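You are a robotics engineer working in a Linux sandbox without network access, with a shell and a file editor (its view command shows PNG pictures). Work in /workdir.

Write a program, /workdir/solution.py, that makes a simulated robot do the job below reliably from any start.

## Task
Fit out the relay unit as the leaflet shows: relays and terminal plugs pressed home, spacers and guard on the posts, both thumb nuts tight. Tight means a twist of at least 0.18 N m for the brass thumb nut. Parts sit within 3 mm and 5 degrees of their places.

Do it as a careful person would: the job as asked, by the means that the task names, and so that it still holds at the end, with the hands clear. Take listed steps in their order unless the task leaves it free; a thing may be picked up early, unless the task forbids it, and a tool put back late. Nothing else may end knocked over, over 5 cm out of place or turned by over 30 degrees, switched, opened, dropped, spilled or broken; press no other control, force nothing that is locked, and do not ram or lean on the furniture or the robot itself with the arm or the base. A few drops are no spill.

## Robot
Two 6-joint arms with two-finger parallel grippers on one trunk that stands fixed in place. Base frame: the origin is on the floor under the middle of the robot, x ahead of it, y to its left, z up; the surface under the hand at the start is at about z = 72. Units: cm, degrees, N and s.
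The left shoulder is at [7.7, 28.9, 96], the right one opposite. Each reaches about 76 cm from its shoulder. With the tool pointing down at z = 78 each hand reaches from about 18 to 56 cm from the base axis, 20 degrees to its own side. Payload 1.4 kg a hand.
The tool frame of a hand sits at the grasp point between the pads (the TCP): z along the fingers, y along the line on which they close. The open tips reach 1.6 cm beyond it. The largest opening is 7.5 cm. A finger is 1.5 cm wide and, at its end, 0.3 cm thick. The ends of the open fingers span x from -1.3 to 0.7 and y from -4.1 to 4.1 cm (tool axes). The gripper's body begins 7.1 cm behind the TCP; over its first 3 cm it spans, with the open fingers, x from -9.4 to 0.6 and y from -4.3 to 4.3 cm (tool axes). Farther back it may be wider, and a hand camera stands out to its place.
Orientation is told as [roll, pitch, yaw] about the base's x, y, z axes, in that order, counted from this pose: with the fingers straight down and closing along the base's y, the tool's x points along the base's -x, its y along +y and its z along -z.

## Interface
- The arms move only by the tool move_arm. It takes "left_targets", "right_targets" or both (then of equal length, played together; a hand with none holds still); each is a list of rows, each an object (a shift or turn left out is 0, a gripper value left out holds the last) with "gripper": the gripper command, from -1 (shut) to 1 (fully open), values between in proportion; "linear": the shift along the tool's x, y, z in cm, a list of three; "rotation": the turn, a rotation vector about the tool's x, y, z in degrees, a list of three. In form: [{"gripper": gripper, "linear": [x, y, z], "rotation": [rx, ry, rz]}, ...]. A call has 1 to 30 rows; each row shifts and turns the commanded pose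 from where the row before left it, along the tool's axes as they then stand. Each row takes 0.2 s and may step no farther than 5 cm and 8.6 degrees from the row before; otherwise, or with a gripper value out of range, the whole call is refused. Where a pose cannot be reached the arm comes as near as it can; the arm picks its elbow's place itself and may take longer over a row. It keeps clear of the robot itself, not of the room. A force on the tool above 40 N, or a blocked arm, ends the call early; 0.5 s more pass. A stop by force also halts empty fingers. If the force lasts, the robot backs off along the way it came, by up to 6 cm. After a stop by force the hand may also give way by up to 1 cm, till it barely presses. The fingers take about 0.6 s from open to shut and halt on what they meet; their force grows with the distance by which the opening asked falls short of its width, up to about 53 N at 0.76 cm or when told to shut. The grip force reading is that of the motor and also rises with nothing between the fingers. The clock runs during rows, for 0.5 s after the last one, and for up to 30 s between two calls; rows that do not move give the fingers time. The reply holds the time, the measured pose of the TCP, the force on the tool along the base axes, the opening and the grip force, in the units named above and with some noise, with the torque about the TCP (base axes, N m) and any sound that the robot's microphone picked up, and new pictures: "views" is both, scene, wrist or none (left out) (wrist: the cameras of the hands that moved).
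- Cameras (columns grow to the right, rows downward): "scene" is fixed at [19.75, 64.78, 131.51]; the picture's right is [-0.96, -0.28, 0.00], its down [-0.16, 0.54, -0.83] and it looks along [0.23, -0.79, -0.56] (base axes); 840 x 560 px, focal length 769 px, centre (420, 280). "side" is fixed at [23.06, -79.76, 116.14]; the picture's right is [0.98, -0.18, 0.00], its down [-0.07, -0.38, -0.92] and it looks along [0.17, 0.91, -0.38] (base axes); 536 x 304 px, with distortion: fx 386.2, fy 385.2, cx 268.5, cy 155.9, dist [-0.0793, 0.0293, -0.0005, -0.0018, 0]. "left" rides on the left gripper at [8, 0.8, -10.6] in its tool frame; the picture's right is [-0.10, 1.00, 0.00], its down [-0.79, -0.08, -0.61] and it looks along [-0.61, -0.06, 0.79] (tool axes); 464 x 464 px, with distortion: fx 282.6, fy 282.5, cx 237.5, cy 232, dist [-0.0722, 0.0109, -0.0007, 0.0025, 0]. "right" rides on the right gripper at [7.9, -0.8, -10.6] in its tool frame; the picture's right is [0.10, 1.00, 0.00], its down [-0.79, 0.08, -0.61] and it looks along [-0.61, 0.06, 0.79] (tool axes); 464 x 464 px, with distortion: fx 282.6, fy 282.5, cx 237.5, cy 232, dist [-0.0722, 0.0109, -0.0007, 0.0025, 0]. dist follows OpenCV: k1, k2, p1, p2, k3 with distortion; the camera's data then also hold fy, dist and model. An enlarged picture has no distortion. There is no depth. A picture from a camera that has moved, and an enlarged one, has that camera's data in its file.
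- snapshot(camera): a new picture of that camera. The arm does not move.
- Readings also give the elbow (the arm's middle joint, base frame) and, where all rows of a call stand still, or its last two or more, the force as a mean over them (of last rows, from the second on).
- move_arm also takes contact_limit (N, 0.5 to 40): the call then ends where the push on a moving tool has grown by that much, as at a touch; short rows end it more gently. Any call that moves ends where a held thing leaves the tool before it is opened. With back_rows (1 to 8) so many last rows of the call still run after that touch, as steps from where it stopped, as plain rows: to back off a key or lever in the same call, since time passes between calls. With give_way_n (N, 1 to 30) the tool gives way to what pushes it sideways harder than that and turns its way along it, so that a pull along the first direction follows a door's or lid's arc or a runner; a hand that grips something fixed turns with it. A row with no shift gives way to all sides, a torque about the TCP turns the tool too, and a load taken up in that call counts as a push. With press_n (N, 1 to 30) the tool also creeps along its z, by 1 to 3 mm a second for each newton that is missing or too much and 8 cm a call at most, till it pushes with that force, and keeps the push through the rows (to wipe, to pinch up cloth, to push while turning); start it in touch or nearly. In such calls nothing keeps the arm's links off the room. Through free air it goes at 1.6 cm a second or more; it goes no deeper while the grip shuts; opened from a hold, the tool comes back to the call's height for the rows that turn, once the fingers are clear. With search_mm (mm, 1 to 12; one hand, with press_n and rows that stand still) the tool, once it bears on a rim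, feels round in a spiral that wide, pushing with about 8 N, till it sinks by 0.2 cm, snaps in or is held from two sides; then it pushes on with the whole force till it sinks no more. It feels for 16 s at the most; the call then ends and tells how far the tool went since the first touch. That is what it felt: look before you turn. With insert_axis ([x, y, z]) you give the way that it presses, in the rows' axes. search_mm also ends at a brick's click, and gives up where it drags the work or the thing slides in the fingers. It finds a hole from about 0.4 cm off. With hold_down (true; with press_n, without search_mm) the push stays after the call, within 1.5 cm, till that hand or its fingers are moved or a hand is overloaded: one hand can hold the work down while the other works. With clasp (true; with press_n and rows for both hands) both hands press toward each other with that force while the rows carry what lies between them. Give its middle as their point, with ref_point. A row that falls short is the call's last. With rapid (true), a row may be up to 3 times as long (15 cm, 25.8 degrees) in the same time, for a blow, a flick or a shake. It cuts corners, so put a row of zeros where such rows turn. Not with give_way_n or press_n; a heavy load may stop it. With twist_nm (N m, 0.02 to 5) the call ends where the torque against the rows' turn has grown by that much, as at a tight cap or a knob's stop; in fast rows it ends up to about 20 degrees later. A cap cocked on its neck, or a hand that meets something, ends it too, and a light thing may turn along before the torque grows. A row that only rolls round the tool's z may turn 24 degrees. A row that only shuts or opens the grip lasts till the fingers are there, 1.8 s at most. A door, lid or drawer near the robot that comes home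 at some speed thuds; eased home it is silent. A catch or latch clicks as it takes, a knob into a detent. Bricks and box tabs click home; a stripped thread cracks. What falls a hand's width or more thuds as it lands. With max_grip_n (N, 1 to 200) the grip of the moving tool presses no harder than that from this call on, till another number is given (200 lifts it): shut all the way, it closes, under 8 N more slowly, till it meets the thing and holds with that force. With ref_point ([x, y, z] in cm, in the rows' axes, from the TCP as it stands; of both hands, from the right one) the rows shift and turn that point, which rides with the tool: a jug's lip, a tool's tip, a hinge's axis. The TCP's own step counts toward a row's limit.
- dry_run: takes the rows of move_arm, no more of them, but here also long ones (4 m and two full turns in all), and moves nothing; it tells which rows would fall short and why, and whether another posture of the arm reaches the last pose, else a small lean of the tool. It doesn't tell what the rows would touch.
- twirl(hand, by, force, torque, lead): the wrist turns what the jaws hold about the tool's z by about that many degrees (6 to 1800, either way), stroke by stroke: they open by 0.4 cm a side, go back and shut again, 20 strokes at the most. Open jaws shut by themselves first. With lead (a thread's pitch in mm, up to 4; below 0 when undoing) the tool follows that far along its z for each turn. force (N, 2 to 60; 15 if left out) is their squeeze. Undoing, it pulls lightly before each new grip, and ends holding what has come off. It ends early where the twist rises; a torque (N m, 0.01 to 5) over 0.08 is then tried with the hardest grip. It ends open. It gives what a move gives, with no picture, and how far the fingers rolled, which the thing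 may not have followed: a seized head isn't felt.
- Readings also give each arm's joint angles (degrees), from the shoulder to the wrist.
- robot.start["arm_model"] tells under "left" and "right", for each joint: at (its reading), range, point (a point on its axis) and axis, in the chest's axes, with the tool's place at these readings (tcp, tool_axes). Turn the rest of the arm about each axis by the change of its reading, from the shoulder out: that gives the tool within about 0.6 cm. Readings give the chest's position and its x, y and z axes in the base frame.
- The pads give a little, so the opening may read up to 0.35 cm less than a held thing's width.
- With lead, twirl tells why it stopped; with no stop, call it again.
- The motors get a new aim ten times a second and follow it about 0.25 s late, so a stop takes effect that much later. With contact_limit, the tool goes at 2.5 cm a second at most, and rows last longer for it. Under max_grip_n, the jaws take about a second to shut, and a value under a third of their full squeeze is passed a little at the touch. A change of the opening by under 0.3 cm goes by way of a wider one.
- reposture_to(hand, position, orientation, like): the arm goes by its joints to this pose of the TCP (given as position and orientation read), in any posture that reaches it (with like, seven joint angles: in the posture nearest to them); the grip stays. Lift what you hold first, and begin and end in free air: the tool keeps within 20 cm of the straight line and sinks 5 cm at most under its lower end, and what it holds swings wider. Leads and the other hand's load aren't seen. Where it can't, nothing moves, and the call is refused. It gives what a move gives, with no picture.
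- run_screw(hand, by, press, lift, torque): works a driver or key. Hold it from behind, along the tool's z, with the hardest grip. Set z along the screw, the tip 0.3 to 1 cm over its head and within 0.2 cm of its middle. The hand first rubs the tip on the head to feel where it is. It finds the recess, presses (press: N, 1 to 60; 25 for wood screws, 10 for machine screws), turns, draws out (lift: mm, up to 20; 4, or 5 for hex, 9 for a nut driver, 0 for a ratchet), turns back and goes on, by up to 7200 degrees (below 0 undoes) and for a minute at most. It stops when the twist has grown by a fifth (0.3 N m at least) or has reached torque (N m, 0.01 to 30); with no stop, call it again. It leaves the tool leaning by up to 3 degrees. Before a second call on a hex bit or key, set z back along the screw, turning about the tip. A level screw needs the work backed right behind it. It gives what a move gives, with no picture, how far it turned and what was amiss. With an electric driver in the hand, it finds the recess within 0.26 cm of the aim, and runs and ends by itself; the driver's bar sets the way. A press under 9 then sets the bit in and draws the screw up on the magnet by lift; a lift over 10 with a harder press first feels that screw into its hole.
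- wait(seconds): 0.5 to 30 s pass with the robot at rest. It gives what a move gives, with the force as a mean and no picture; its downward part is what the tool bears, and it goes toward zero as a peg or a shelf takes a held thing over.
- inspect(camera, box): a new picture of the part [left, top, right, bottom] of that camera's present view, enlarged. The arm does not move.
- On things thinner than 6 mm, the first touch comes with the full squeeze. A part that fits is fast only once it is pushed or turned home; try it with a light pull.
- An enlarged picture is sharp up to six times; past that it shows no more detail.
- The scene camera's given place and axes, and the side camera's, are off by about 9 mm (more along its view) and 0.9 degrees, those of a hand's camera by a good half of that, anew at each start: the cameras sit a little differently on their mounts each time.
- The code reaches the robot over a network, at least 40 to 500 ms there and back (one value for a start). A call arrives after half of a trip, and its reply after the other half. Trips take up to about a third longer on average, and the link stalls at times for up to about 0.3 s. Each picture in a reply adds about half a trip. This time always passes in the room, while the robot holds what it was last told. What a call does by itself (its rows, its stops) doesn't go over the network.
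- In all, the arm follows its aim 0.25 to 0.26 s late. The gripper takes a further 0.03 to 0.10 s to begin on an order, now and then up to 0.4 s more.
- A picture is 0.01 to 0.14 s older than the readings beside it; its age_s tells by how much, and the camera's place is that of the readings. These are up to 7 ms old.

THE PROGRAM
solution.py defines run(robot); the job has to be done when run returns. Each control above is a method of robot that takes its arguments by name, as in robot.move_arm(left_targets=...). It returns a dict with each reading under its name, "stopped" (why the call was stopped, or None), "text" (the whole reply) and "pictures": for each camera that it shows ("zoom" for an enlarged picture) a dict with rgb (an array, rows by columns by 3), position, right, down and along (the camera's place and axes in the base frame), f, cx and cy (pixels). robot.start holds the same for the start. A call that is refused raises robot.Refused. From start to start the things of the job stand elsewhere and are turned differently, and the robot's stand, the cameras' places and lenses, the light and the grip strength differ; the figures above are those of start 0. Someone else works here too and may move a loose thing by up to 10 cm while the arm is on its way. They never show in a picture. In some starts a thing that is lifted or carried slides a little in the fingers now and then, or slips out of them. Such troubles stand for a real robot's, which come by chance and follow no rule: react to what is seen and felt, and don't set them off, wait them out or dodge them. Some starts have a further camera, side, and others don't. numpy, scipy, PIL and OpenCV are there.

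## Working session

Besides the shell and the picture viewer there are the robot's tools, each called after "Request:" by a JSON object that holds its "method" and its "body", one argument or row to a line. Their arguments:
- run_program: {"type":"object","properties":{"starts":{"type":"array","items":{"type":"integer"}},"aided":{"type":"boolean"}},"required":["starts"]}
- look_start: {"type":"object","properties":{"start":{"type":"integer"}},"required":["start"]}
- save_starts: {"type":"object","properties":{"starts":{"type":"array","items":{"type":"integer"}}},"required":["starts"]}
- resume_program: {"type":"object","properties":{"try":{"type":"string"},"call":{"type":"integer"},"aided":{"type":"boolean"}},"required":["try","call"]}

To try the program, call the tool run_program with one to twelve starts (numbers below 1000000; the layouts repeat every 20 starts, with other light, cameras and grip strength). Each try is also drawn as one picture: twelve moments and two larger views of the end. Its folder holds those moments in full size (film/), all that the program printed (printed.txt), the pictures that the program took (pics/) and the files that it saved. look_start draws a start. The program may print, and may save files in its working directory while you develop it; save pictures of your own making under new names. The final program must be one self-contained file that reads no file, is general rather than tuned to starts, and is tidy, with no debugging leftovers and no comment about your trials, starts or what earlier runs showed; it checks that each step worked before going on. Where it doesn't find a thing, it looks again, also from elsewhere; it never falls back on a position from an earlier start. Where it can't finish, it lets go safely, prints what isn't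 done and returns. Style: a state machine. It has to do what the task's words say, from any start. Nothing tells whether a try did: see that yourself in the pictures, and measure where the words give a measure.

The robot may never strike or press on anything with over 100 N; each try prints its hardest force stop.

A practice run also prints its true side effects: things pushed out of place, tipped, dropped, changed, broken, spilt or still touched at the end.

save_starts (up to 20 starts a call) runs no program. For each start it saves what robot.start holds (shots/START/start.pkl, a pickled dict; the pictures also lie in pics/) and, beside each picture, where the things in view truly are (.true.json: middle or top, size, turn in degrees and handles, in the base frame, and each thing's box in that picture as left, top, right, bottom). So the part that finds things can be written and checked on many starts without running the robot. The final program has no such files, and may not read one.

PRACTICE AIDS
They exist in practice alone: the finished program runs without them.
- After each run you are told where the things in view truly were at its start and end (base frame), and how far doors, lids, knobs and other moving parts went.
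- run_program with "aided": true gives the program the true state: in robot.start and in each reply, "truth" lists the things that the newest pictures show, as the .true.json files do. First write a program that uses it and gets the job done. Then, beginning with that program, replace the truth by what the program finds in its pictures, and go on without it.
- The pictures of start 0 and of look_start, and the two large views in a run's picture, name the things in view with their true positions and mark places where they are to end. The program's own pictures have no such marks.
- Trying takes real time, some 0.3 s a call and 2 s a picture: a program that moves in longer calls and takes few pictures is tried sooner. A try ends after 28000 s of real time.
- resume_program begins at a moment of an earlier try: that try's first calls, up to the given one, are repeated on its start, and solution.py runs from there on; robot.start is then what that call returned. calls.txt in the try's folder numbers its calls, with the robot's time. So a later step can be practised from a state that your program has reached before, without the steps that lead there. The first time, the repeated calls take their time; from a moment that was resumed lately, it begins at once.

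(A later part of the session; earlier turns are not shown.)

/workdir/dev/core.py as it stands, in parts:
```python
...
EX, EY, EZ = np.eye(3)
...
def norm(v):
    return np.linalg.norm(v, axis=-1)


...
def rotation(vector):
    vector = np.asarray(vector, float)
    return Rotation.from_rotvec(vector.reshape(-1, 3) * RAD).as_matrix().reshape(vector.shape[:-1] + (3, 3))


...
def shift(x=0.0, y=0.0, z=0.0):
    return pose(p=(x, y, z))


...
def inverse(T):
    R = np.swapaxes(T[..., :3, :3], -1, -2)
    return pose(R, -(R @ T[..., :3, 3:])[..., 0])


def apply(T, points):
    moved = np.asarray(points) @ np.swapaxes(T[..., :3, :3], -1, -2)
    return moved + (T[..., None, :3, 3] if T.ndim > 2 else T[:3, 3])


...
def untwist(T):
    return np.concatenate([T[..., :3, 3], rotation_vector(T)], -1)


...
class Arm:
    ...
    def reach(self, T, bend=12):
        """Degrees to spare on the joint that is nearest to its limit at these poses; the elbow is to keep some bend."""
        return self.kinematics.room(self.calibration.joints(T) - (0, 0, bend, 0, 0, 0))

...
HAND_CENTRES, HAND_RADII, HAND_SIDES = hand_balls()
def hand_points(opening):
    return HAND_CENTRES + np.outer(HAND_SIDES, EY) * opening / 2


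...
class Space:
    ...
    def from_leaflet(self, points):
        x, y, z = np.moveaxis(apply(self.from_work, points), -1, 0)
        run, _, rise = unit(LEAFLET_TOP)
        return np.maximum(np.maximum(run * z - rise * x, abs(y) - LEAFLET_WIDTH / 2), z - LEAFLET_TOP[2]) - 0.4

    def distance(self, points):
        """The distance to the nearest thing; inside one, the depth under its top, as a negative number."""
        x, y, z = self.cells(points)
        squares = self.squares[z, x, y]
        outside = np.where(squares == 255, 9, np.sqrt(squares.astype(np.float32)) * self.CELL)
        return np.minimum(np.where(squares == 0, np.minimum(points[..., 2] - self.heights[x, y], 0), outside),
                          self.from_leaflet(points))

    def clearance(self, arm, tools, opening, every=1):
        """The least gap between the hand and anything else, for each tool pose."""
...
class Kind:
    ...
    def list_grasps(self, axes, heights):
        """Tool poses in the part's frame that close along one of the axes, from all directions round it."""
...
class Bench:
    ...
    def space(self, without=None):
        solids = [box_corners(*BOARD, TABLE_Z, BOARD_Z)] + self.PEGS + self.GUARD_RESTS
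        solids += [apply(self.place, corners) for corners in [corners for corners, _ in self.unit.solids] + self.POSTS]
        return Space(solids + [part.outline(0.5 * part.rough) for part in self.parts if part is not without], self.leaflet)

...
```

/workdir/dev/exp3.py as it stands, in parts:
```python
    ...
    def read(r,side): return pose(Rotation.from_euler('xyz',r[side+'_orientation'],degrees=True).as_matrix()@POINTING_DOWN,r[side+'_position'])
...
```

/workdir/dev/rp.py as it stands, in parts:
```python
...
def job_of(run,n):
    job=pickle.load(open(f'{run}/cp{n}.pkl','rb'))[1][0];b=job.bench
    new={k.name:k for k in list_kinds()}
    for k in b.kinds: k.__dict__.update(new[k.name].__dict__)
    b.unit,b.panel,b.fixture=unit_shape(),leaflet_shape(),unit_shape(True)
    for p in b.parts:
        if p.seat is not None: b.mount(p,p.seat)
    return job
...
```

```bash
cd /workdir; cat > solution.py <<'E'
def run(robot):
    print(robot.start['text'][:900])
    robot.inspect(camera='left', box=[160,140,320,300])
    robot.inspect(camera='left', box=[0,0,464,464])
    robot.inspect(camera='scene', box=[200,170,340,310])
E
python3 - <<'E'
import json
print(open('/workdir/shots/313/pics/000_scene.true.json').read()[:1500])
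E
```

```text
{"time_s": 0.0, "things": [{"name": "white spacer", "centre": [57.3, 19.5, 74.4], "size": [1.4, 1.4, 4.9], "yaw": -104.0, "tilt": 0, "foot_top_z": [72.0, 76.9], "box": [247, 474, 268, 511]}, {"name": "white spacer", "centre": [34.5, 0.5, 75.3], "size": [1.4, 1.4, 4.9], "yaw": 146.0, "tilt": 0, "foot_top_z": [72.9, 77.8], "box": [427, 311, 438, 345]}, {"name": "relay guard", "centre": [34.2, -14.3, 74.6], "size": [16.0, 3.8, 1.1], "yaw": -87.0, "tilt": 6, "foot_top_z": [73.3, 76.0], "box": [388, 228, 440, 292]}, {"name": "yellow relay", "centre": [36.5, 13.3, 75.0], "size": [2.1, 2.7, 4.2], "yaw": -177.0, "tilt": 0, "foot_top_z": [72.9, 77.1], "box": [427, 390, 451, 429]}, {"name": "yellow relay", "centre": [46.2, -12.7, 75.0], "size": [2.1, 2.7, 4.2], "yaw": 28.0, "tilt": 0, "foot_top_z": [72.9, 77.1], "box": [317, 257, 342, 291]}, {"name": "yellow relay", "centre": [42.0, 21.9, 74.1], "size": [2.1, 2.7, 4.2], "yaw": -107.0, "tilt": 0, "foot_top_z": [72.0, 76.2], "box": [391, 468, 419, 506]}, {"name": "orange terminal plug", "centre": [23.8, 4.7, 73.0], "size": [2.1, 1.5, 2.0], "yaw": 170.0, "tilt": 0, "foot_top_z": [72.0, 74.0], "box": [511, 342, 530, 361]}, {"name": "green terminal plug", "centre": [27.6, 15.8, 73.9], "size": [2.9, 1.5, 2.0], "yaw": -60.0, "tilt": 0, "foot_top_z": [72.9, 74.9], "box": [504, 405, 533, 437]}, {"name": "blue terminal plug", "centre": [50.3, -23.4, 73.9], "size": [3.8, 1.5, 2.0], "yaw": 74.0, "tilt": 0, "foot_top_z": [72.9, 74.9], "box": [287, 
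```

Request:
{"method": "resume_program", "body": {
  "try": "032_start313",
  "call": 378
}}

```text
start 313: the program ran to its end; ended at 772 s after 3 calls; force stops 0; side effects: relay spacer0 is still touched; picture: runs/035_start313/film.png
truly, at the start (base frame, cm): white spacer middle [57.3, 19.5, 74.4], turned -104.0 degrees; white spacer middle [34.5, 0.5, 75.3], turned 146.0 degrees; relay guard middle [34.2, -14.3, 74.6], turned -87.0 degrees; yellow relay middle [36.5, 13.3, 75.0], turned -177.0 degrees; yellow relay middle [46.2, -12.7, 75.0], turned 28.0 degrees; yellow relay middle [42.0, 21.9, 74.1], turned -107.0 degrees; orange terminal plug middle [23.8, 4.7, 73.0], turned 170.0 degrees; green terminal plug middle [27.6, 15.8, 73.9], turned -60.0 degrees; blue terminal plug middle [50.3, -23.4, 73.9], turned 74.0 degrees; brass thumb nut middle [26.6, -11.8, 73.5], turned 66.0 degrees; brass thumb nut middle [45.8, -18.9, 73.5], turned -162.0 degrees; relay unit middle [43.7, -0.3, 76.7], turned -90.0 degrees; relay unit leaflet middle [61.7, -5.4, 86.5], turned -92.0 degrees
truly, at the end (base frame, cm): white spacer middle [45.6, 6.2, 83.0], turned -120.0 degrees; white spacer middle [45.5, -7.1, 76.5], turned 176.0 degrees; relay guard middle [34.2, -14.3, 74.6], turned -87.0 degrees; yellow relay middle [45.5, 3.4, 76.5], turned -90.0 degrees; yellow relay middle [45.5, -0.3, 76.5], turned -90.0 degrees; yellow relay middle [45.5, -4.0, 76.5], turned -90.0 degrees; orange terminal plug middle [40.8, 4.7, 75.1], turned -90.0 degrees; green terminal plug middle [40.8, 0.2, 75.1], turned -90.0 degrees; blue terminal plug middle [40.8, -4.9, 75.1], turned -90.0 degrees; brass thumb nut middle [26.6, -11.8, 73.5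], turned 66.0 degrees; brass thumb nut middle [45.8, -18.9, 73.5], turned -162.0 degrees; relay unit middle [43.7, -0.3, 76.7], turned -90.0 degrees; relay unit leaflet middle [61.7, -5.4, 86.5], turned -92.0 degrees
clock: 770.0
left_position: [45.53, 5.89, 85.08]
left_orientation: [-2.3, 2.9, 61.7]
left_ft_force: [2.6, -1.6, 2.8]
left_torque: [0.09, 0.0, 0.01]
left_gripper_width: 1.31
left_finger_force: 27.0
left_joint angles: [24.8, 45.5, 0.0, 71.3, 61.2, 87.0, 86.7]
left_elbow: [24.88, 21.3, 114.51]
right_position: [26.99, -42.94, 99.98]
right_orientation: [0.1, -0.3, 5.1]
right_ft_force: [0.4, -0.3, -0.2]
right_torque: [0.01, -0.05, 0.05]
right_gripper_width: 7.5
right_finger_force: 0.0
right_joint angles: [-26.4, 2.2, 0.0, 97.8, 79.7, 89.8, -31.6]
right_elbow: [8.71, -31.29, 122.38]
left joints allow a turn about the tool's z of: [210.0, -30.0]
chest position: [-0.01, 0.01, 95.99]
chest axes: [[1.0, 0.0, 0.0], [0.0, 1.0, 0.0], [0.0, 0.0, 1.0]]
```

```bash
cd /workdir; ls runs/035_start313/pics; python3 - <<'E'
import cv2,glob,numpy as np
ims=[cv2.resize(cv2.imread(f),(520,520)) for f in sorted(glob.glob('runs/035_start313/pics/*zoom.png'))]
cv2.imwrite('view/a.png',np.hstack(ims))
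E
```

```text
427_zoom.json
427_zoom.png
428_zoom.json
428_zoom.png
429_zoom.json
429_zoom.png
```

View /workdir/view/a.png

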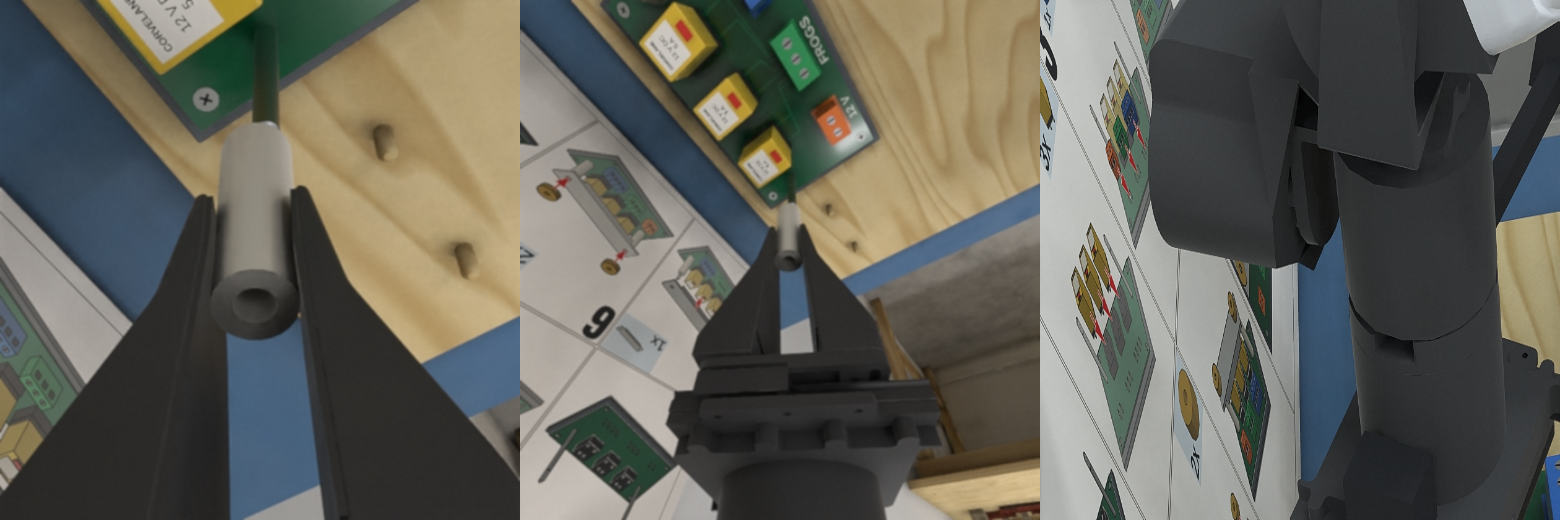

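```bash
cd /workdir; python3 - <<'E'
import glob,re
for run in sorted(glob.glob('runs/031_*')+glob.glob('runs/02[5-9]_*')+glob.glob('runs/030_*')):
    try: L=open(run+'/out.txt').read().split('\n')
    except: continue
    cur=None
    for l in L:
        if l.startswith('## '):
            if cur and len(cur)>1: print(' '.join(cur))
            cur=[run[5:],l.split()[2][:6]] if l.startswith('## INSERT spacer') else None;last=None
        elif cur is not None:
            if l.startswith(' peck'): cur.append('|P')
            m=re.match(r'  push (\S+)',l)
            if m: last=m.group(1)
            m=re.match(r'  measured \[(.*)\]',l)
            if m and last:
                v=list(map(float,m.group(1).split()));cur.append('%s:(%.2f %.2f h%.2f t%.0f)'%(last,v[0],v[1],v[2],(v[3]**2+v[4]**2)**.5));last=None
E
```

```text
025_start180 spacer |P 5.80:(0.03 -0.01 h5.80 t0) 4.55:(0.07 0.03 h4.79 t0) -0.30:(0.02 0.05 h-0.05 t1)
025_start180 spacer |P 5.80:(0.18 0.11 h6.34 t0) |P 5.80:(0.02 -0.07 h5.87 t0) 4.55:(0.02 -0.09 h5.13 t0) -0.30:(0.02 -0.15 h-0.10 t0)
025_start183 spacer |P 5.80:(0.09 -0.16 h6.06 t0) 4.55:(0.11 -0.18 h5.10 t1) -0.30:(0.11 -0.17 h5.15 t1)
025_start183 spacer |P 5.80:(0.15 -0.01 h6.33 t0) |P 5.80:(-0.02 0.09 h5.91 t0) 4.55:(-0.01 0.10 h4.82 t0) -0.30:(-0.02 0.13 h-0.10 t0)
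025_start184 spacer |P 5.80:(0.10 0.04 h6.34 t0) |P 5.80:(0.05 -0.03 h6.24 t0) 4.55:(0.06 -0.06 h5.12 t0) -0.30:(-0.01 -0.12 h-0.10 t1)
025_start184 spacer |P 5.80:(0.03 -0.06 h5.92 t0) 4.55:(0.07 -0.06 h5.21 t0) 0.30:(-0.01 -0.04 h4.50 t0) -0.30:(-0.15 1.65 h-1.10 t23)
025_start185 spacer |P 5.80:(0.04 -0.03 h5.85 t0) 4.55:(0.08 -0.08 h4.60 t0) -0.30:(0.08 -0.09 h-0.08 t1)
025_start185 spacer |P 5.80:(0.63 -0.22 h6.30 t1) |P 5.80:(0.01 -0.22 h6.32 t0) |P 5.80:(-0.01 0.26 h6.37 t1) |P 5.80:(-0.22 0.22 h6.33 t1) |P 5.80:(-1.15 0.43 h5.56 t0) |P 5.80:(-0.56 0.66 h6.11 t0) |P 5.80:(-0.66 0.55 h5.65 t0) |P 5.80:(-0.75 0.48 h6.07 t0) |P 5.80:(-0.67 0.54 h5.69 t0) |P 5.80:(-0.35 0.30 h6.43 t1)
025_start185 spacer |P 5.80:(0.08 0.03 h5.95 t0) 4.55:(0.09 0.05 h5.12 t0) -0.30:(0.06 0.09 h-0.13 t0)
025_start186 spacer |P 5.80:(0.07 -0.00 h5.94 t0) 4.55:(0.07 0.01 h4.81 t0) -0.30:(0.07 0.02 h0.07 t0)
025_start186 spacer |P 5.80:(0.06 -0.03 h6.00 t0) 4.55:(0.15 -0.10 h4.83 t0) -0.30:(0.16 -0.15 h-0.14 t0)
025_start187 spacer |P 5.80:(0.01 0.10 h5.88 t0) 4.55:(0.07 0.13 h5.11 t0) -0.30:(0.06 0.15 h5.14 t2)
025_start187 spacer |P 5.80:(-0.02 -0.06 h6.34 t0) |P 5.80:(0.05 0.16 h5.93 t0) 4.55:(0.02 0.17 h5.15 t0) 0.30:(0.01 0.04 h4.55 t0) -0.30:(0.04 0.05 h-0.06 t1)
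025_start189 spacer |P 5.80:(0.07 0.05 h6.33 t0) |P 5.80:(0.01 -0.04 h5.77 t0) 4.55:(0.06 -0.13 h5.13 t0) 0.30:(-0.02 -0.15 h4.35 t0) -0.30:(0.02 -0.17 h-0.11 t0)
025_start189 spacer |P 5.80:(-0.06 0.04 h6.25 t1) |P 5.80:(0.14 -0.01 h6.10 t0) 4.55:(0.14 0.02 h5.09 t1) -0.30:(0.05 0.02 h0.03 t0)
025_start190 spacer |P 5.80:(0.07 -0.03 h5.91 t0) 4.55:(0.08 -0.04 h5.16 t0) 0.30:(0.02 -0.10 h4.33 t0) -0.30:(-0.03 -0.07 h-0.07 t1)
025_start190 spacer |P 5.80:(0.02 -0.02 h5.86 t0) 4.55:(0.03 -0.04 h5.10 t0) -0.30:(0.02 -0.13 h-0.15 t1)
025_start191 spacer |P 5.80:(0.09 0.08 h5.93 t0) 4.55:(0.06 0.06 h5.12 t1) -0.30:(0.04 0.13 h-0.13 t1)
025_start191 spacer |P 5.80:(-0.00 -0.04 h5.84 t0) 4.55:(0.03 -0.06 h4.71 t0) -0.30:(0.03 -0.01 h-0.05 t0)
025_start192 spacer |P 5.80:(0.21 -0.07 h6.28 t1) |P 5.80:(0.01 -0.07 h5.97 t0) 4.55:(-0.03 -0.07 h4.68 t0) -0.30:(0.03 -0.03 h-0.05 t1)
025_start192 spacer |P 5.80:(0.12 -0.19 h6.34 t1) |P 5.80:(0.07 -0.03 h6.20 t0) 4.55:(0.04 -0.00 h4.64 t0) -0.30:(0.13 -0.06 h0.00 t0)
025_start195 spacer |P 5.80:(0.03 0.03 h5.74 t0) 4.55:(0.03 0.04 h5.11 t0) -0.30:(-0.01 0.15 h-0.10 t1)
025_start195 spacer |P 5.80:(0.00 0.03 h5.81 t0) 4.55:(0.03 0.03 h5.12 t0) -0.30:(0.04 0.16 h-0.12 t1)
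025_start198 spacer |P 5.80:(-0.01 0.00 h5.78 t0) 4.55:(0.04 -0.03 h4.54 t0) -0.30:(0.04 -0.06 h-0.08 t0)
025_start198 spacer |P 5.80:(-0.01 -0.02 h5.82 t0) 4.55:(-0.01 -0.03 h5.09 t0) -0.30:(0.02 -0.08 h-0.16 t0)
026_start201 spacer |P 5.80:(0.02 0.13 h5.97 t0) 4.55:(0.05 0.17 h5.08 t0) -0.30:(-0.00 0.05 h0.04 t0)
026_start201 spacer |P 5.80:(-0.05 -0.05 h5.83 t0) 4.55:(0.04 -0.04 h4.72 t0) -0.30:(0.04 -0.07 h-0.08 t1)
026_start202 spacer |P 5.80:(0.05 0.02 h5.90 t0) 4.55:(0.03 0.02 h5.15 t0) 0.30:(0.00 0.03 h4.42 t0) -0.30:(0.04 0.06 h-0.08 t0)
026_start202 spacer |P 5.80:(0.05 0.03 h5.98 t0) 4.55:(0.08 0.07 h5.12 t0) -0.30:(-0.03 0.19 h-0.17 t0)
026_start205 spacer |P 5.80:(0.02 -0.02 h6.01 t0) 4.55:(0.04 -0.02 h5.17 t0) 0.30:(-0.01 -0.04 h4.41 t0) -0.30:(0.04 -0.12 h-0.08 t1)
026_start205 spacer |P 5.80:(0.07 -0.03 h6.13 t0) 4.55:(0.11 -0.08 h5.14 t0) 0.30:(0.02 -0.09 h4.31 t0) -0.30:(0.04 -0.17 h-0.14 t0)
026_start207 spacer |P 5.80:(-0.00 0.04 h5.93 t0) 4.55:(0.07 0.02 h5.15 t0) 0.30:(0.02 0.05 h4.44 t0) -0.30:(0.07 0.11 h-0.11 t1)
026_start207 spacer |P 5.80:(0.05 0.07 h5.94 t0) 4.55:(0.06 0.08 h5.14 t0) 0.30:(0.01 0.05 h4.47 t0) -0.30:(0.04 0.07 h0.01 t0)
026_start208 spacer |P 5.80:(0.12 0.08 h5.96 t0) 4.55:(0.14 0.10 h4.81 t0) -0.30:(0.20 0.08 h0.47 t1)
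026_start208 spacer |P 5.80:(0.07 -0.09 h5.87 t0) 4.55:(0.07 -0.08 h4.71 t0) -0.30:(0.13 -0.05 h-0.08 t0)
026_start209 spacer |P 5.80:(-0.03 -0.02 h5.81 t0) 4.55:(-0.02 -0.09 h4.52 t0) -0.30:(-0.01 -0.08 h-0.06 t1)
026_start209 spacer |P 5.80:(0.07 0.05 h6.25 t0) 4.55:(0.06 0.07 h5.15 t0) 0.30:(-0.04 0.08 h4.37 t0) -0.30:(0.00 0.07 h-0.08 t1)
026_start211 spacer |P 5.80:(0.06 0.06 h5.90 t0) 4.55:(0.07 0.09 h5.11 t0) -0.30:(0.03 0.12 h-0.07 t1)
026_start211 spacer |P 5.80:(0.01 0.03 h5.84 t0) 4.55:(0.01 0.03 h5.15 t0) 0.30:(0.02 -0.05 h4.54 t0) -0.30:(0.03 -0.02 h-0.01 t1)
026_start213 spacer |P 5.80:(0.01 0.04 h5.76 t0) 4.55:(0.02 0.06 h5.11 t0) -0.30:(-0.02 0.09 h-0.05 t1)
026_start213 spacer |P 5.80:(-0.02 -0.04 h5.76 t0) 4.55:(0.02 -0.05 h4.66 t0) -0.30:(0.01 -0.06 h-0.15 t0)
026_start214 spacer |P 5.80:(0.14 -0.07 h6.38 t0) |P 5.80:(0.01 -0.08 h6.38 t0) |P 5.80:(0.08 0.08 h5.82 t0) 4.55:(0.00 0.09 h4.59 t0) -0.30:(-0.02 0.08 h-0.08 t0)
026_start214 spacer |P 5.80:(0.10 0.01 h5.80 t0) 4.55:(0.11 0.03 h4.71 t1) -0.30:(0.17 0.04 h0.10 t1)
026_start216 spacer |P 5.80:(0.00 0.04 h5.79 t0) 4.55:(-0.00 0.05 h4.59 t0) -0.30:(0.05 0.08 h-0.08 t1)
026_start216 spacer |P 5.80:(0.14 0.11 h6.29 t0) |P 5.80:(0.02 -0.06 h5.74 t0) 4.55:(-0.02 -0.06 h5.09 t0) -0.30:(0.02 -0.18 h-0.14 t1)
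026_start217 spacer |P 5.80:(0.20 0.03 h6.32 t0) |P 5.80:(0.07 0.08 h6.25 t0) |P 5.80:(-0.00 0.05 h5.86 t0) 4.55:(-0.00 0.07 h4.87 t0) -0.30:(0.00 0.07 h-0.13 t0)
026_start217 spacer |P 5.80:(0.14 -0.00 h6.34 t0) |P 5.80:(-0.03 -0.06 h6.34 t0) |P 5.80:(0.05 0.06 h5.98 t0) 4.55:(0.09 0.07 h5.16 t0) 0.30:(-0.02 0.06 h4.43 t0) -0.30:(0.05 0.06 h0.03 t0)
026_start219 spacer |P 5.80:(-0.05 -0.03 h5.76 t0) 4.55:(-0.02 -0.06 h4.67 t0) -0.30:(-0.04 -0.05 h-0.11 t0)
026_start219 spacer |P 5.80:(0.06 0.13 h6.13 t0) 4.55:(0.03 0.06 h5.13 t0) 0.30:(-0.00 0.06 h4.40 t0) -0.30:(0.02 0.11 h-0.08 t1)
031_start261 spacer |P 5.80:(0.09 0.08 h6.29 t0) |P 5.80:(0.14 -0.03 h6.36 t0) |P 5.80:(-0.06 0.08 h5.94 t0) 4.55:(0.06 0.07 h5.14 t0) 0.30:(-0.04 0.07 h4.40 t0) -0.30:(0.02 0.05 h0.06 t0)
031_start261 spacer |P 5.80:(0.10 -0.07 h5.95 t0) 4.55:(0.10 -0.06 h5.15 t0) 0.30:(0.06 -0.06 h4.48 t0) -0.30:(0.04 -0.09 h-0.05 t0)
031_start263 spacer |P 5.80:(-0.04 -0.07 h5.86 t0) 4.55:(0.02 -0.09 h4.69 t0) -0.30:(0.03 -0.09 h-0.08 t1)
031_start263 spacer |P 5.80:(-0.02 0.01 h5.93 t0) 4.55:(0.02 0.01 h4.73 t0) -0.30:(0.03 0.08 h-0.11 t0)
031_start264 spacer |P 5.80:(0.12 0.01 h5.94 t0) 4.55:(0.08 -0.02 h4.78 t0) -0.30:(0.13 -0.06 h-0.04 t0)
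031_start264 spacer |P 5.80:(-0.06 -0.08 h5.88 t0) 4.55:(0.00 -0.09 h4.63 t0) -0.30:(0.05 -0.11 h-0.08 t0)
031_start267 spacer |P 5.80:(-0.00 0.10 h5.73 t0) 4.55:(-0.05 0.08 h5.13 t0) -0.30:(-0.04 0.09 h-0.11 t0)
031_start267 spacer |P 5.80:(-0.01 0.02 h5.93 t0) 4.55:(0.01 0.04 h4.67 t0) -0.30:(0.04 0.05 h-0.10 t0)
031_start268 spacer |P 5.80:(0.08 0.07 h5.92 t0) 4.55:(0.09 0.08 h4.67 t0) -0.30:(0.08 0.04 h-0.07 t0)
031_start268 spacer |P 5.80:(0.06 -0.07 h5.98 t0) 4.55:(0.10 -0.07 h4.68 t0) -0.30:(0.06 -0.04 h-0.02 t1)
031_start270 spacer |P 5.80:(0.25 -0.07 h6.33 t1) |P 5.80:(0.19 -0.08 h6.32 t0) |P 5.80:(-0.01 -0.08 h6.03 t0) 4.55:(-0.03 -0.05 h5.11 t0) -0.30:(0.00 -0.12 h-0.15 t0)
031_start270 spacer |P 5.80:(-0.04 -0.02 h5.90 t0) 4.55:(0.01 -0.04 h4.57 t0) -0.30:(0.03 -0.06 h-0.10 t1)
031_start271 spacer |P 5.80:(0.07 0.07 h5.99 t0) 4.55:(0.08 0.09 h5.17 t0) 0.30:(0.02 0.08 h4.60 t0) -0.30:(0.05 0.11 h0.02 t1)
031_start271 spacer |P 5.80:(0.02 -0.04 h5.98 t0) 4.55:(0.06 -0.06 h5.16 t0) 0.30:(0.02 -0.09 h4.46 t0) -0.30:(0.02 -0.09 h-0.02 t1)
031_start273 spacer |P 5.80:(-0.05 -0.04 h6.33 t0) |P 5.80:(0.21 0.01 h6.33 t0) |P 5.80:(-0.03 0.05 h5.94 t0) 4.55:(-0.03 0.08 h4.76 t0) -0.30:(-0.02 0.11 h-0.02 t0)
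031_start273 spacer |P 5.80:(-0.02 -0.01 h6.20 t0) 4.55:(0.01 0.02 h5.04 t0) -0.30:(0.10 0.10 h0.52 t1)
031_start275 spacer |P 5.80:(-0.01 0.01 h5.77 t0) 4.55:(-0.01 0.03 h5.15 t0) 0.30:(-0.02 0.04 h4.45 t0) -0.30:(0.00 0.07 h-0.04 t0)
031_start275 spacer |P 5.80:(0.11 -0.08 h6.28 t1) |P 5.80:(0.04 0.17 h5.99 t0) 4.55:(0.04 0.18 h5.08 t0) -0.30:(-0.02 0.13 h-0.16 t0)
031_start276 spacer |P 5.80:(-0.01 0.03 h5.71 t0) 4.55:(-0.00 0.04 h5.12 t0) -0.30:(-0.01 0.12 h-0.13 t1)
031_start276 spacer |P 5.80:(-0.00 0.08 h6.30 t0) |P 5.80:(0.06 -0.09 h6.14 t0) 4.55:(-0.00 -0.06 h4.47 t0) -0.30:(0.05 -0.06 h-0.08 t0)
031_start277 spacer |P 5.80:(-0.04 0.04 h5.79 t0) 4.55:(-0.03 0.06 h4.69 t0) -0.30:(-0.00 0.07 h-0.07 t0)
031_start277 spacer |P 5.80:(0.01 0.04 h5.72 t0) 4.55:(-0.01 0.05 h4.97 t0) -0.30:(0.03 0.10 h-0.11 t0)
031_start279 spacer |P 5.80:(0.24 -0.04 h6.34 t0) |P 5.80:(0.08 -0.06 h6.13 t0) 4.55:(0.08 -0.04 h5.14 t0) 0.30:(-0.00 -0.07 h4.42 t0) -0.30:(0.02 -0.04 h-0.06 t1)
031_start279 spacer |P 5.80:(0.14 0.05 h6.31 t0) |P 5.80:(0.01 0.03 h5.97 t0) 4.55:(0.06 0.08 h4.83 t0) -0.30:(0.04 0.15 h-0.14 t0)
```

```bash
cd /workdir; cat > dev/t38.py <<'E'
import glob,re,sys
kind=sys.argv[1]
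for run in sorted(sum((glob.glob('/workdir/runs/%s_*'%g) for g in sys.argv[2:]),[])):
    try: L=open(run+'/out.txt').read().split('\n')
    except: continue
    cur=None
    for l in L+['## END END']:
        if l.startswith('## CHECK') and cur: last=None;continue
        if l.startswith('## '):
            if cur and len(cur)>1: print(' '.join(cur),'->',l.split()[1])
            cur=[run[14:].replace('start','')] if re.match('## (INSERT|PRESS) .*'+kind,l) else None;last=None
        elif cur is not None:
            if l.startswith(' peck'): cur.append('|')
            m=re.match(r'  push (\S+)',l)
            if m: last=m.group(1)
            m=re.match(r'  measured \[(.*)\]',l)
            if m and last:
                v=list(map(float,m.group(1).split()));cur.append('%s:(%.2f h%.2f t%.0f)'%(last,(v[0]**2+v[1]**2)**.5,v[2],(v[3]**2+v[4]**2)**.5));last=None
            m=re.match(r'  seated \[(.*)\]',l)
            if m: v=list(map(float,m.group(1).split()));cur.append('S%.2f'%v[2])
E
python3 dev/t38.py guard 025 026 031; python3 dev/t38.py nut 026 031
```

```text
025_180 | 0.90:(0.06 h1.59 t0) | 0.90:(0.07 h1.59 t0) | 0.90:(0.03 h0.93 t0) -0.35:(0.10 h0.48 t1) 0.30:(0.12 h0.47 t0) 0.30:(0.10 h0.06 t0) -0.30:(0.10 h0.05 t0) S0.06 -> CHOOSE
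025_183 | 0.90:(0.12 h0.76 t0) -0.35:(0.09 h0.04 t0) -0.30:(0.08 h0.04 t0) S0.00 -> CHOOSE
025_184 | 0.90:(0.05 h0.79 t0) -0.35:(0.05 h0.47 t0) 0.30:(0.09 h0.05 t0) -0.30:(0.09 h0.05 t0) S0.07 -> CHOOSE
025_185 | 0.90:(0.04 h1.07 t0) -0.35:(0.05 h0.50 t0) 0.30:(0.11 h0.50 t0) 0.30:(0.01 h0.50 t0) 0.30:(0.08 h0.50 t0) 0.30:(0.14 h0.50 t0) S0.52 -> EXAMINE
025_185 -0.35:(0.11 h0.43 t1) 0.30:(0.09 h0.07 t0) -0.30:(0.05 h0.06 t0) S0.07 -> CHOOSE
025_186 | 0.90:(0.02 h0.98 t1) -0.35:(0.10 h0.14 t0) -0.30:(0.09 h0.13 t0) S0.05 -> CHOOSE
025_187 | 0.90:(0.13 h0.85 t0) -0.35:(0.14 h0.50 t0) 0.30:(0.08 h0.07 t0) -0.30:(0.10 h0.07 t0) S0.05 -> CHOOSE
025_189 | 0.90:(0.03 h0.90 t0) -0.35:(0.07 h0.06 t0) -0.30:(0.07 h0.06 t0) S0.07 -> CHOOSE
025_190 | 0.90:(0.05 h1.12 t0) -0.35:(0.09 h0.45 t0) 0.30:(0.12 h0.43 t0) 0.30:(0.06 h0.45 t0) 0.30:(0.09 h0.44 t0) 0.30:(0.11 h0.45 t0) S0.05 -> CHOOSE
025_191 | 0.90:(0.06 h0.88 t0) -0.35:(0.09 h0.51 t0) 0.30:(0.09 h0.50 t0) 0.30:(0.04 h0.50 t0) 0.30:(0.09 h0.50 t0) 0.30:(0.09 h0.50 t0) S0.56 -> EXAMINE
025_191 -0.35:(0.08 h0.51 t0) 0.30:(0.10 h0.50 t0) 0.30:(0.05 h0.51 t0) 0.30:(0.09 h0.50 t0) 0.30:(0.09 h0.50 t0) S0.09 -> CHOOSE
025_192 | 0.90:(0.10 h0.96 t0) -0.35:(0.12 h0.02 t0) -0.30:(0.12 h0.02 t0) S0.02 -> CHOOSE
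025_195 | 0.90:(0.01 h0.74 t0) -0.35:(0.12 h0.43 t0) 0.30:(0.12 h0.43 t0) 0.30:(0.07 h-0.00 t0) -0.30:(0.08 h0.00 t0) S0.00 -> CHOOSE
025_198 | 0.90:(0.06 h0.98 t0) -0.35:(0.04 h0.45 t0) 0.30:(0.04 h0.04 t0) -0.30:(0.04 h0.06 t0) S0.08 -> CHOOSE
026_201 | 0.90:(0.07 h0.94 t0) -0.35:(0.10 h0.49 t1) 0.30:(0.09 h0.36 t1) 0.30:(0.06 h0.14 t1) -0.30:(0.08 h0.08 t0) S0.03 -> CHOOSE
026_202 | 0.90:(0.01 h0.92 t0) -0.35:(0.04 h0.01 t0) -0.30:(0.05 h0.01 t0) S0.01 -> CHOOSE
026_205 | 0.90:(0.06 h0.93 t0) -0.35:(0.03 h0.47 t0) 0.30:(0.10 h0.05 t0) -0.30:(0.09 h0.04 t0) S0.06 -> CHOOSE
026_207 | 0.90:(0.07 h1.16 t0) -0.35:(0.04 h0.04 t0) -0.30:(0.05 h0.04 t0) S0.03 -> CHOOSE
026_208 | -> RECOVER
026_208 | 0.90:(0.04 h1.29 t0) -0.35:(0.06 h0.58 t0) 0.30:(0.13 h0.71 t0) 0.30:(0.06 h0.30 t0) 0.30:(0.01 h0.31 t0) 0.30:(0.04 h0.33 t1) S0.18 -> CHOOSE
026_209 | 0.90:(0.02 h1.04 t0) -0.35:(0.08 h0.50 t0) 0.30:(0.10 h0.07 t0) -0.30:(0.02 h0.09 t0) S0.08 -> CHOOSE
026_211 | 0.90:(0.06 h0.92 t0) -0.35:(0.08 h0.47 t0) 0.30:(0.11 h0.49 t0) 0.30:(0.05 h0.48 t0) 0.30:(0.11 h0.48 t0) 0.30:(0.10 h0.48 t0) S0.08 -> CHOOSE
026_213 | 0.90:(0.03 h0.90 t0) -0.35:(0.02 h0.48 t0) 0.30:(0.14 h0.48 t0) 0.30:(0.08 h0.49 t0) 0.30:(0.09 h0.48 t0) 0.30:(0.12 h0.47 t0) S0.04 -> CHOOSE
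026_214 | 0.90:(0.14 h0.95 t1) -0.35:(0.13 h0.46 t0) 0.30:(0.07 h0.04 t0) -0.30:(0.10 h0.10 t0) S0.01 -> CHOOSE
026_216 | 0.90:(0.15 h1.24 t0) -0.35:(0.14 h0.46 t0) 0.30:(0.09 h0.02 t0) -0.30:(0.09 h0.02 t0) S0.02 -> CHOOSE
026_217 | 0.90:(0.07 h1.15 t0) -0.35:(0.07 h0.49 t0) 0.30:(0.10 h0.49 t0) 0.30:(0.04 h0.06 t0) -0.30:(0.03 h0.07 t0) S0.03 -> CHOOSE
026_219 | 0.90:(0.02 h1.27 t0) -0.35:(0.11 h0.49 t0) 0.30:(0.03 h0.06 t0) -0.30:(0.09 h0.09 t0) S0.10 -> CHOOSE
031_261 | 0.90:(0.11 h0.76 t0) -0.35:(0.03 h0.05 t0) -0.30:(0.04 h0.06 t0) S0.02 -> CHOOSE
031_263 | 0.90:(0.02 h0.95 t0) -0.35:(0.01 h0.03 t0) -0.30:(0.02 h0.03 t0) S-0.01 -> CHOOSE
031_264 | 0.90:(0.06 h1.14 t0) -0.35:(0.13 h0.02 t0) -0.30:(0.13 h0.07 t1) S0.04 -> CHOOSE
031_267 | 0.90:(0.04 h1.06 t0) -0.35:(0.03 h0.43 t0) 0.30:(0.11 h0.02 t0) -0.30:(0.09 h0.03 t0) S0.02 -> CHOOSE
031_268 | 0.90:(0.04 h0.94 t1) -0.35:(0.04 h0.26 t1) 0.30:(0.08 h0.20 t1) -0.30:(0.07 h0.20 t1) S0.16 -> CHOOSE
031_270 | 0.90:(0.13 h0.96 t0) -0.35:(0.11 h0.36 t1) 0.30:(0.10 h0.05 t0) -0.30:(0.09 h0.06 t0) S0.07 -> CHOOSE
031_271 | 0.90:(0.13 h1.68 t0) | 0.90:(0.06 h1.09 t0) -0.35:(0.08 h0.32 t2) 0.30:(0.12 h0.08 t0) -0.30:(0.13 h0.08 t0) S0.09 -> CHOOSE
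031_273 | 0.90:(0.05 h0.87 t1) -0.35:(0.06 h0.04 t0) -0.30:(0.08 h0.04 t0) S0.01 -> CHOOSE
031_275 | 0.90:(0.09 h1.16 t0) -0.35:(0.08 h0.05 t1) -0.30:(0.09 h0.06 t1) S0.02 -> CHOOSE
031_276 | 0.90:(0.08 h1.10 t0) -0.35:(0.01 h0.03 t0) -0.30:(0.04 h0.04 t0) S0.05 -> CHOOSE
031_277 | 0.90:(0.10 h0.85 t0) -0.35:(0.08 h0.06 t0) -0.30:(0.07 h0.06 t0) S0.07 -> CHOOSE
031_279 | 0.90:(0.07 h1.01 t0) -0.35:(0.08 h0.02 t1) -0.30:(0.09 h0.01 t0) S0.02 -> CHOOSE
026_201 | 0.55:(0.02 h0.80 t0) 0.32:(0.05 h0.62 t0) S0.60 -> CHOOSE
026_201 | 0.55:(0.09 h0.94 t0) 0.32:(0.04 h0.57 t0) S0.58 -> CHOOSE
026_202 | 0.55:(0.14 h1.25 t0) | 0.55:(0.02 h0.73 t0) 0.32:(0.03 h0.62 t0) S0.62 -> CHOOSE
026_202 | 0.55:(0.51 h1.24 t1) | 0.55:(0.36 h1.22 t1) | 0.55:(0.40 h1.23 t1) | 0.55:(0.09 h0.57 t0) 0.32:(0.07 h0.60 t0) S0.57 -> CHOOSE
026_205 | 0.55:(0.02 h0.62 t0) 0.32:(0.03 h0.63 t0) S0.63 -> CHOOSE
026_205 | 0.55:(0.06 h1.14 t0) | 0.55:(0.06 h1.00 t0) | 0.55:(0.06 h0.84 t0) 0.32:(0.01 h0.60 t0) S0.59 -> CHOOSE
026_207 | 0.55:(0.05 h0.63 t0) 0.32:(0.05 h0.63 t0) S0.62 -> CHOOSE
026_207 | 0.55:(0.06 h0.63 t0) 0.32:(0.05 h0.62 t0) S0.64 -> CHOOSE
026_208 | 0.55:(0.08 h0.71 t0) 0.32:(0.06 h0.59 t0) S0.60 -> CHOOSE
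026_208 | 0.55:(0.13 h1.12 t0) | 0.55:(0.03 h0.77 t0) 0.32:(0.03 h0.55 t0) S0.56 -> CHOOSE
026_209 | 0.55:(0.02 h0.59 t0) 0.32:(0.03 h0.59 t0) S0.60 -> CHOOSE
026_209 | 0.55:(0.02 h0.61 t0) 0.32:(0.01 h0.61 t0) S0.61 -> CHOOSE
026_211 | 0.55:(0.12 h1.14 t0) | 0.55:(0.01 h0.70 t0) 0.32:(0.02 h0.54 t0) S0.56 -> CHOOSE
026_211 | 0.55:(0.03 h0.59 t0) 0.32:(0.01 h0.58 t0) S0.58 -> CHOOSE
026_213 | 0.55:(0.01 h0.57 t0) 0.32:(0.02 h0.58 t0) S0.57 -> CHOOSE
026_213 | 0.55:(0.09 h0.79 t0) 0.32:(0.03 h0.58 t0) S0.56 -> CHOOSE
026_214 | 0.55:(0.00 h0.62 t0) 0.32:(0.01 h0.62 t0) S0.61 -> CHOOSE
026_214 | 0.55:(0.03 h0.58 t0) 0.32:(0.03 h0.59 t0) S0.58 -> CHOOSE
026_216 | 0.55:(0.05 h0.63 t0) 0.32:(0.04 h0.62 t0) S0.59 -> CHOOSE
026_216 | 0.55:(0.04 h0.61 t0) 0.32:(0.05 h0.61 t0) S0.61 -> CHOOSE
026_217 | 0.55:(0.04 h0.73 t0) 0.32:(0.00 h0.60 t0) S0.59 -> CHOOSE
026_217 | 0.55:(0.03 h0.57 t0) 0.32:(0.04 h0.56 t0) S0.57 -> CHOOSE
026_219 | 0.55:(0.01 h0.58 t0) 0.32:(0.02 h0.57 t0) S0.58 -> CHOOSE
026_219 | 0.55:(0.02 h0.56 t0) 0.32:(0.02 h0.56 t0) S0.54 -> CHOOSE
031_261 | 0.55:(0.15 h1.26 t0) | 0.55:(0.01 h0.81 t0) 0.32:(0.03 h0.62 t0) S0.63 -> CHOOSE
031_261 | 0.55:(0.07 h1.17 t0) | 0.55:(0.07 h0.75 t0) 0.32:(0.04 h0.61 t0) S0.60 -> CHOOSE
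031_263 | 0.55:(0.03 h0.63 t0) 0.32:(0.04 h0.63 t0) S0.61 -> CHOOSE
031_263 | 0.55:(0.08 h0.97 t0) 0.32:(0.04 h0.61 t0) S0.60 -> CHOOSE
031_264 | 0.55:(0.06 h0.76 t0) 0.32:(0.04 h0.57 t0) S0.57 -> CHOOSE
031_264 | 0.55:(0.05 h0.60 t0) 0.32:(0.05 h0.60 t0) S0.59 -> CHOOSE
031_267 | 0.55:(0.03 h0.70 t0) 0.32:(0.00 h0.59 t0) S0.59 -> CHOOSE
031_267 | 0.55:(0.04 h0.72 t0) 0.32:(0.03 h0.58 t0) S0.58 -> CHOOSE
031_268 | 0.55:(0.06 h0.77 t0) 0.32:(0.03 h0.61 t0) S0.64 -> CHOOSE
031_268 | 0.55:(0.17 h1.06 t1) | 0.55:(0.07 h0.80 t0) 0.32:(0.05 h0.54 t0) S0.59 -> CHOOSE
031_270 | 0.55:(0.26 h1.22 t0) | 0.55:(0.02 h0.58 t0) 0.32:(0.02 h0.59 t0) S0.61 -> CHOOSE
031_270 | 0.55:(0.20 h1.22 t0) | 0.55:(0.22 h1.21 t0) | 0.55:(0.07 h1.14 t0) | 0.55:(0.01 h0.60 t0) 0.32:(0.01 h0.60 t0) S0.57 -> CHOOSE
031_271 | 0.55:(0.03 h0.56 t0) 0.32:(0.02 h0.56 t0) S0.57 -> CHOOSE
031_271 | 0.55:(0.02 h0.59 t0) 0.32:(0.03 h0.60 t0) S0.59 -> CHOOSE
031_273 | 0.55:(0.01 h0.77 t0) 0.32:(0.04 h0.60 t0) S0.62 -> CHOOSE
031_273 | 0.55:(0.01 h0.58 t0) 0.32:(0.01 h0.58 t0) S0.57 -> CHOOSE
031_275 | 0.55:(0.03 h0.61 t0) 0.32:(0.04 h0.62 t0) S0.62 -> CHOOSE
031_275 | 0.55:(0.05 h0.61 t0) 0.32:(0.06 h0.62 t0) S0.62 -> CHOOSE
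031_276 | 0.55:(0.09 h0.74 t1) 0.32:(0.08 h0.59 t0) S0.56 -> CHOOSE
031_276 | 0.55:(0.03 h0.61 t0) 0.32:(0.03 h0.61 t0) S0.59 -> CHOOSE
031_277 | 0.55:(0.02 h0.64 t0) 0.32:(0.02 h0.64 t0) S0.64 -> CHOOSE
031_277 | 0.55:(0.04 h0.63 t0) 0.32:(0.06 h0.64 t0) S0.64 -> CHOOSE
031_279 | 0.55:(0.02 h0.68 t0) 0.32:(0.04 h0.60 t0) S0.61 -> CHOOSE
031_279 | 0.55:(0.07 h0.71 t0) 0.32:(0.06 h0.61 t0) S0.63 -> CHOOSE
```

```bash
cd /workdir/dev; cat > t39.py <<'E'
exec(open('rp.py').read())
job=job_of('../runs/034_start313',182);b=job.bench
part=min([p for p in b.parts if p.kind.name=='spacer' and p.seat is None],key=lambda p:norm(p.centre-(10,1,-1)))
print(part.centre,part.rough,part.T[:3,2],untwist(b.leaflet),apply(inverse(b.leaflet),part.centre))
k=part.kind;b.parts=[p for p in b.parts if p.seat is not None or p.kind is not k or p is part]
sp=b.space(part)
ax=list(rotation(np.outer(np.arange(0,360,5),EZ))@EY)
g,w,c=k.list_grasps(ax,(3.9,1.0,2.45))
g2,w2,c2=k.list_grasps([EZ,-EZ],(2.45,))
for name,g,w in(('across',g,w),('ends',g2,w2)):
  for arm in b.arms:
    tools=part.T@g
    ok=(-tools[:,2,2]>0.45)&(abs(tools[:,2,1])<0.7);tools=tools[ok]
    room=np.minimum(arm.reach(tools),arm.reach(shift(z=3)@tools));tools=tools[room>2.5];room=room[room>2.5]
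    if not len(tools): print(name,arm.side,'none');continue
    cl=np.minimum(*(sp.clearance(arm,tools,w[0]+x) for x in(0,.55)))
    for i in np.argsort(-cl)[:4]:
        T=tools[i];balls=apply(T,hand_points(w[0]+.55));d=sp.distance(balls)-HAND_RADII
        print(name,arm.side,'clear %.2f room %.1f'%(cl[i],room[i]),'z',T[:3,2],'y',T[:3,1],'ball',HAND_CENTRES[d.argmin()],'%.2f'%d.min(),'leaf %.2f'%(sp.from_leaflet(balls)-HAND_RADII).min())
E
python3 t39.py
```

```text
[10.26 0.78 -1.25] False [0.15 -0.99 0.00] [11.42 -4.89 -1.95 0.01 -0.10 -1.57] [-1.31 5.63 0.71]
across right clear 0.23 room 4.8 z [0.34 0.05 -0.94] y [0.93 0.14 0.34] ball [-0.60 0.23 1.55] 0.23 leaf 0.23
across right clear 0.03 room 5.7 z [0.26 0.04 -0.97] y [-0.95 -0.15 -0.26] ball [-5.40 4.00 -7.30] 0.03 leaf 0.11
across right clear 0.00 room 10.5 z [0.14 0.20 -0.97] y [-0.97 -0.15 -0.17] ball [0.58 -0.23 1.55] 0.00 leaf 0.00
across right clear -0.02 room 6.3 z [0.34 0.05 -0.94] y [0.93 0.14 0.34] ball [-0.60 0.23 1.55] -0.02 leaf -0.02
across left clear 0.23 room 19.1 z [0.34 0.05 -0.94] y [0.93 0.14 0.34] ball [-0.60 0.23 1.55] 0.23 leaf 0.23
across left clear 0.12 room 37.8 z [0.21 -0.31 -0.93] y [0.97 0.15 0.17] ball [0.58 -0.23 1.55] 0.12 leaf 0.19
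across left clear 0.12 room 45.9 z [0.29 -0.30 -0.91] y [0.95 0.15 0.26] ball [0.19 -0.23 1.55] 0.12 leaf 0.22
across left clear 0.12 room 30.8 z [0.28 -0.13 -0.95] y [0.95 0.15 0.26] ball [0.58 -0.23 1.55] 0.12 leaf 0.21
ends right clear 0.12 room 57.6 z [0.64 0.10 -0.77] y [-0.15 0.99 -0.00] ball [0.58 -0.23 1.55] 0.12 leaf 0.27
ends right clear -0.09 room 57.0 z [0.64 0.10 -0.77] y [-0.15 0.99 -0.00] ball [0.58 0.23 1.55] -0.09 leaf 0.03
ends right clear -0.32 room 56.4 z [0.64 0.10 -0.77] y [-0.15 0.99 -0.00] ball [0.58 0.23 1.55] -0.32 leaf -0.22
ends right clear -1.00 room 62.8 z [0.76 0.12 -0.64] y [-0.15 0.99 -0.00] ball [0.00 4.00 -7.30] -1.00 leaf -0.21
ends left clear 0.12 room 49.4 z [0.64 0.10 -0.77] y [-0.15 0.99 -0.00] ball [0.58 -0.23 1.55] 0.12 leaf 0.27
ends left clear -0.09 room 49.0 z [0.64 0.10 -0.77] y [-0.15 0.99 -0.00] ball [0.58 0.23 1.55] -0.09 leaf 0.03
ends left clear -0.32 room 48.5 z [0.64 0.10 -0.77] y [-0.15 0.99 -0.00] ball [0.58 0.23 1.55] -0.32 leaf -0.22
ends left clear -1.00 room 55.5 z [0.76 0.12 -0.64] y [-0.15 0.99 -0.00] ball [0.00 4.00 -7.30] -1.00 leaf -0.21
```

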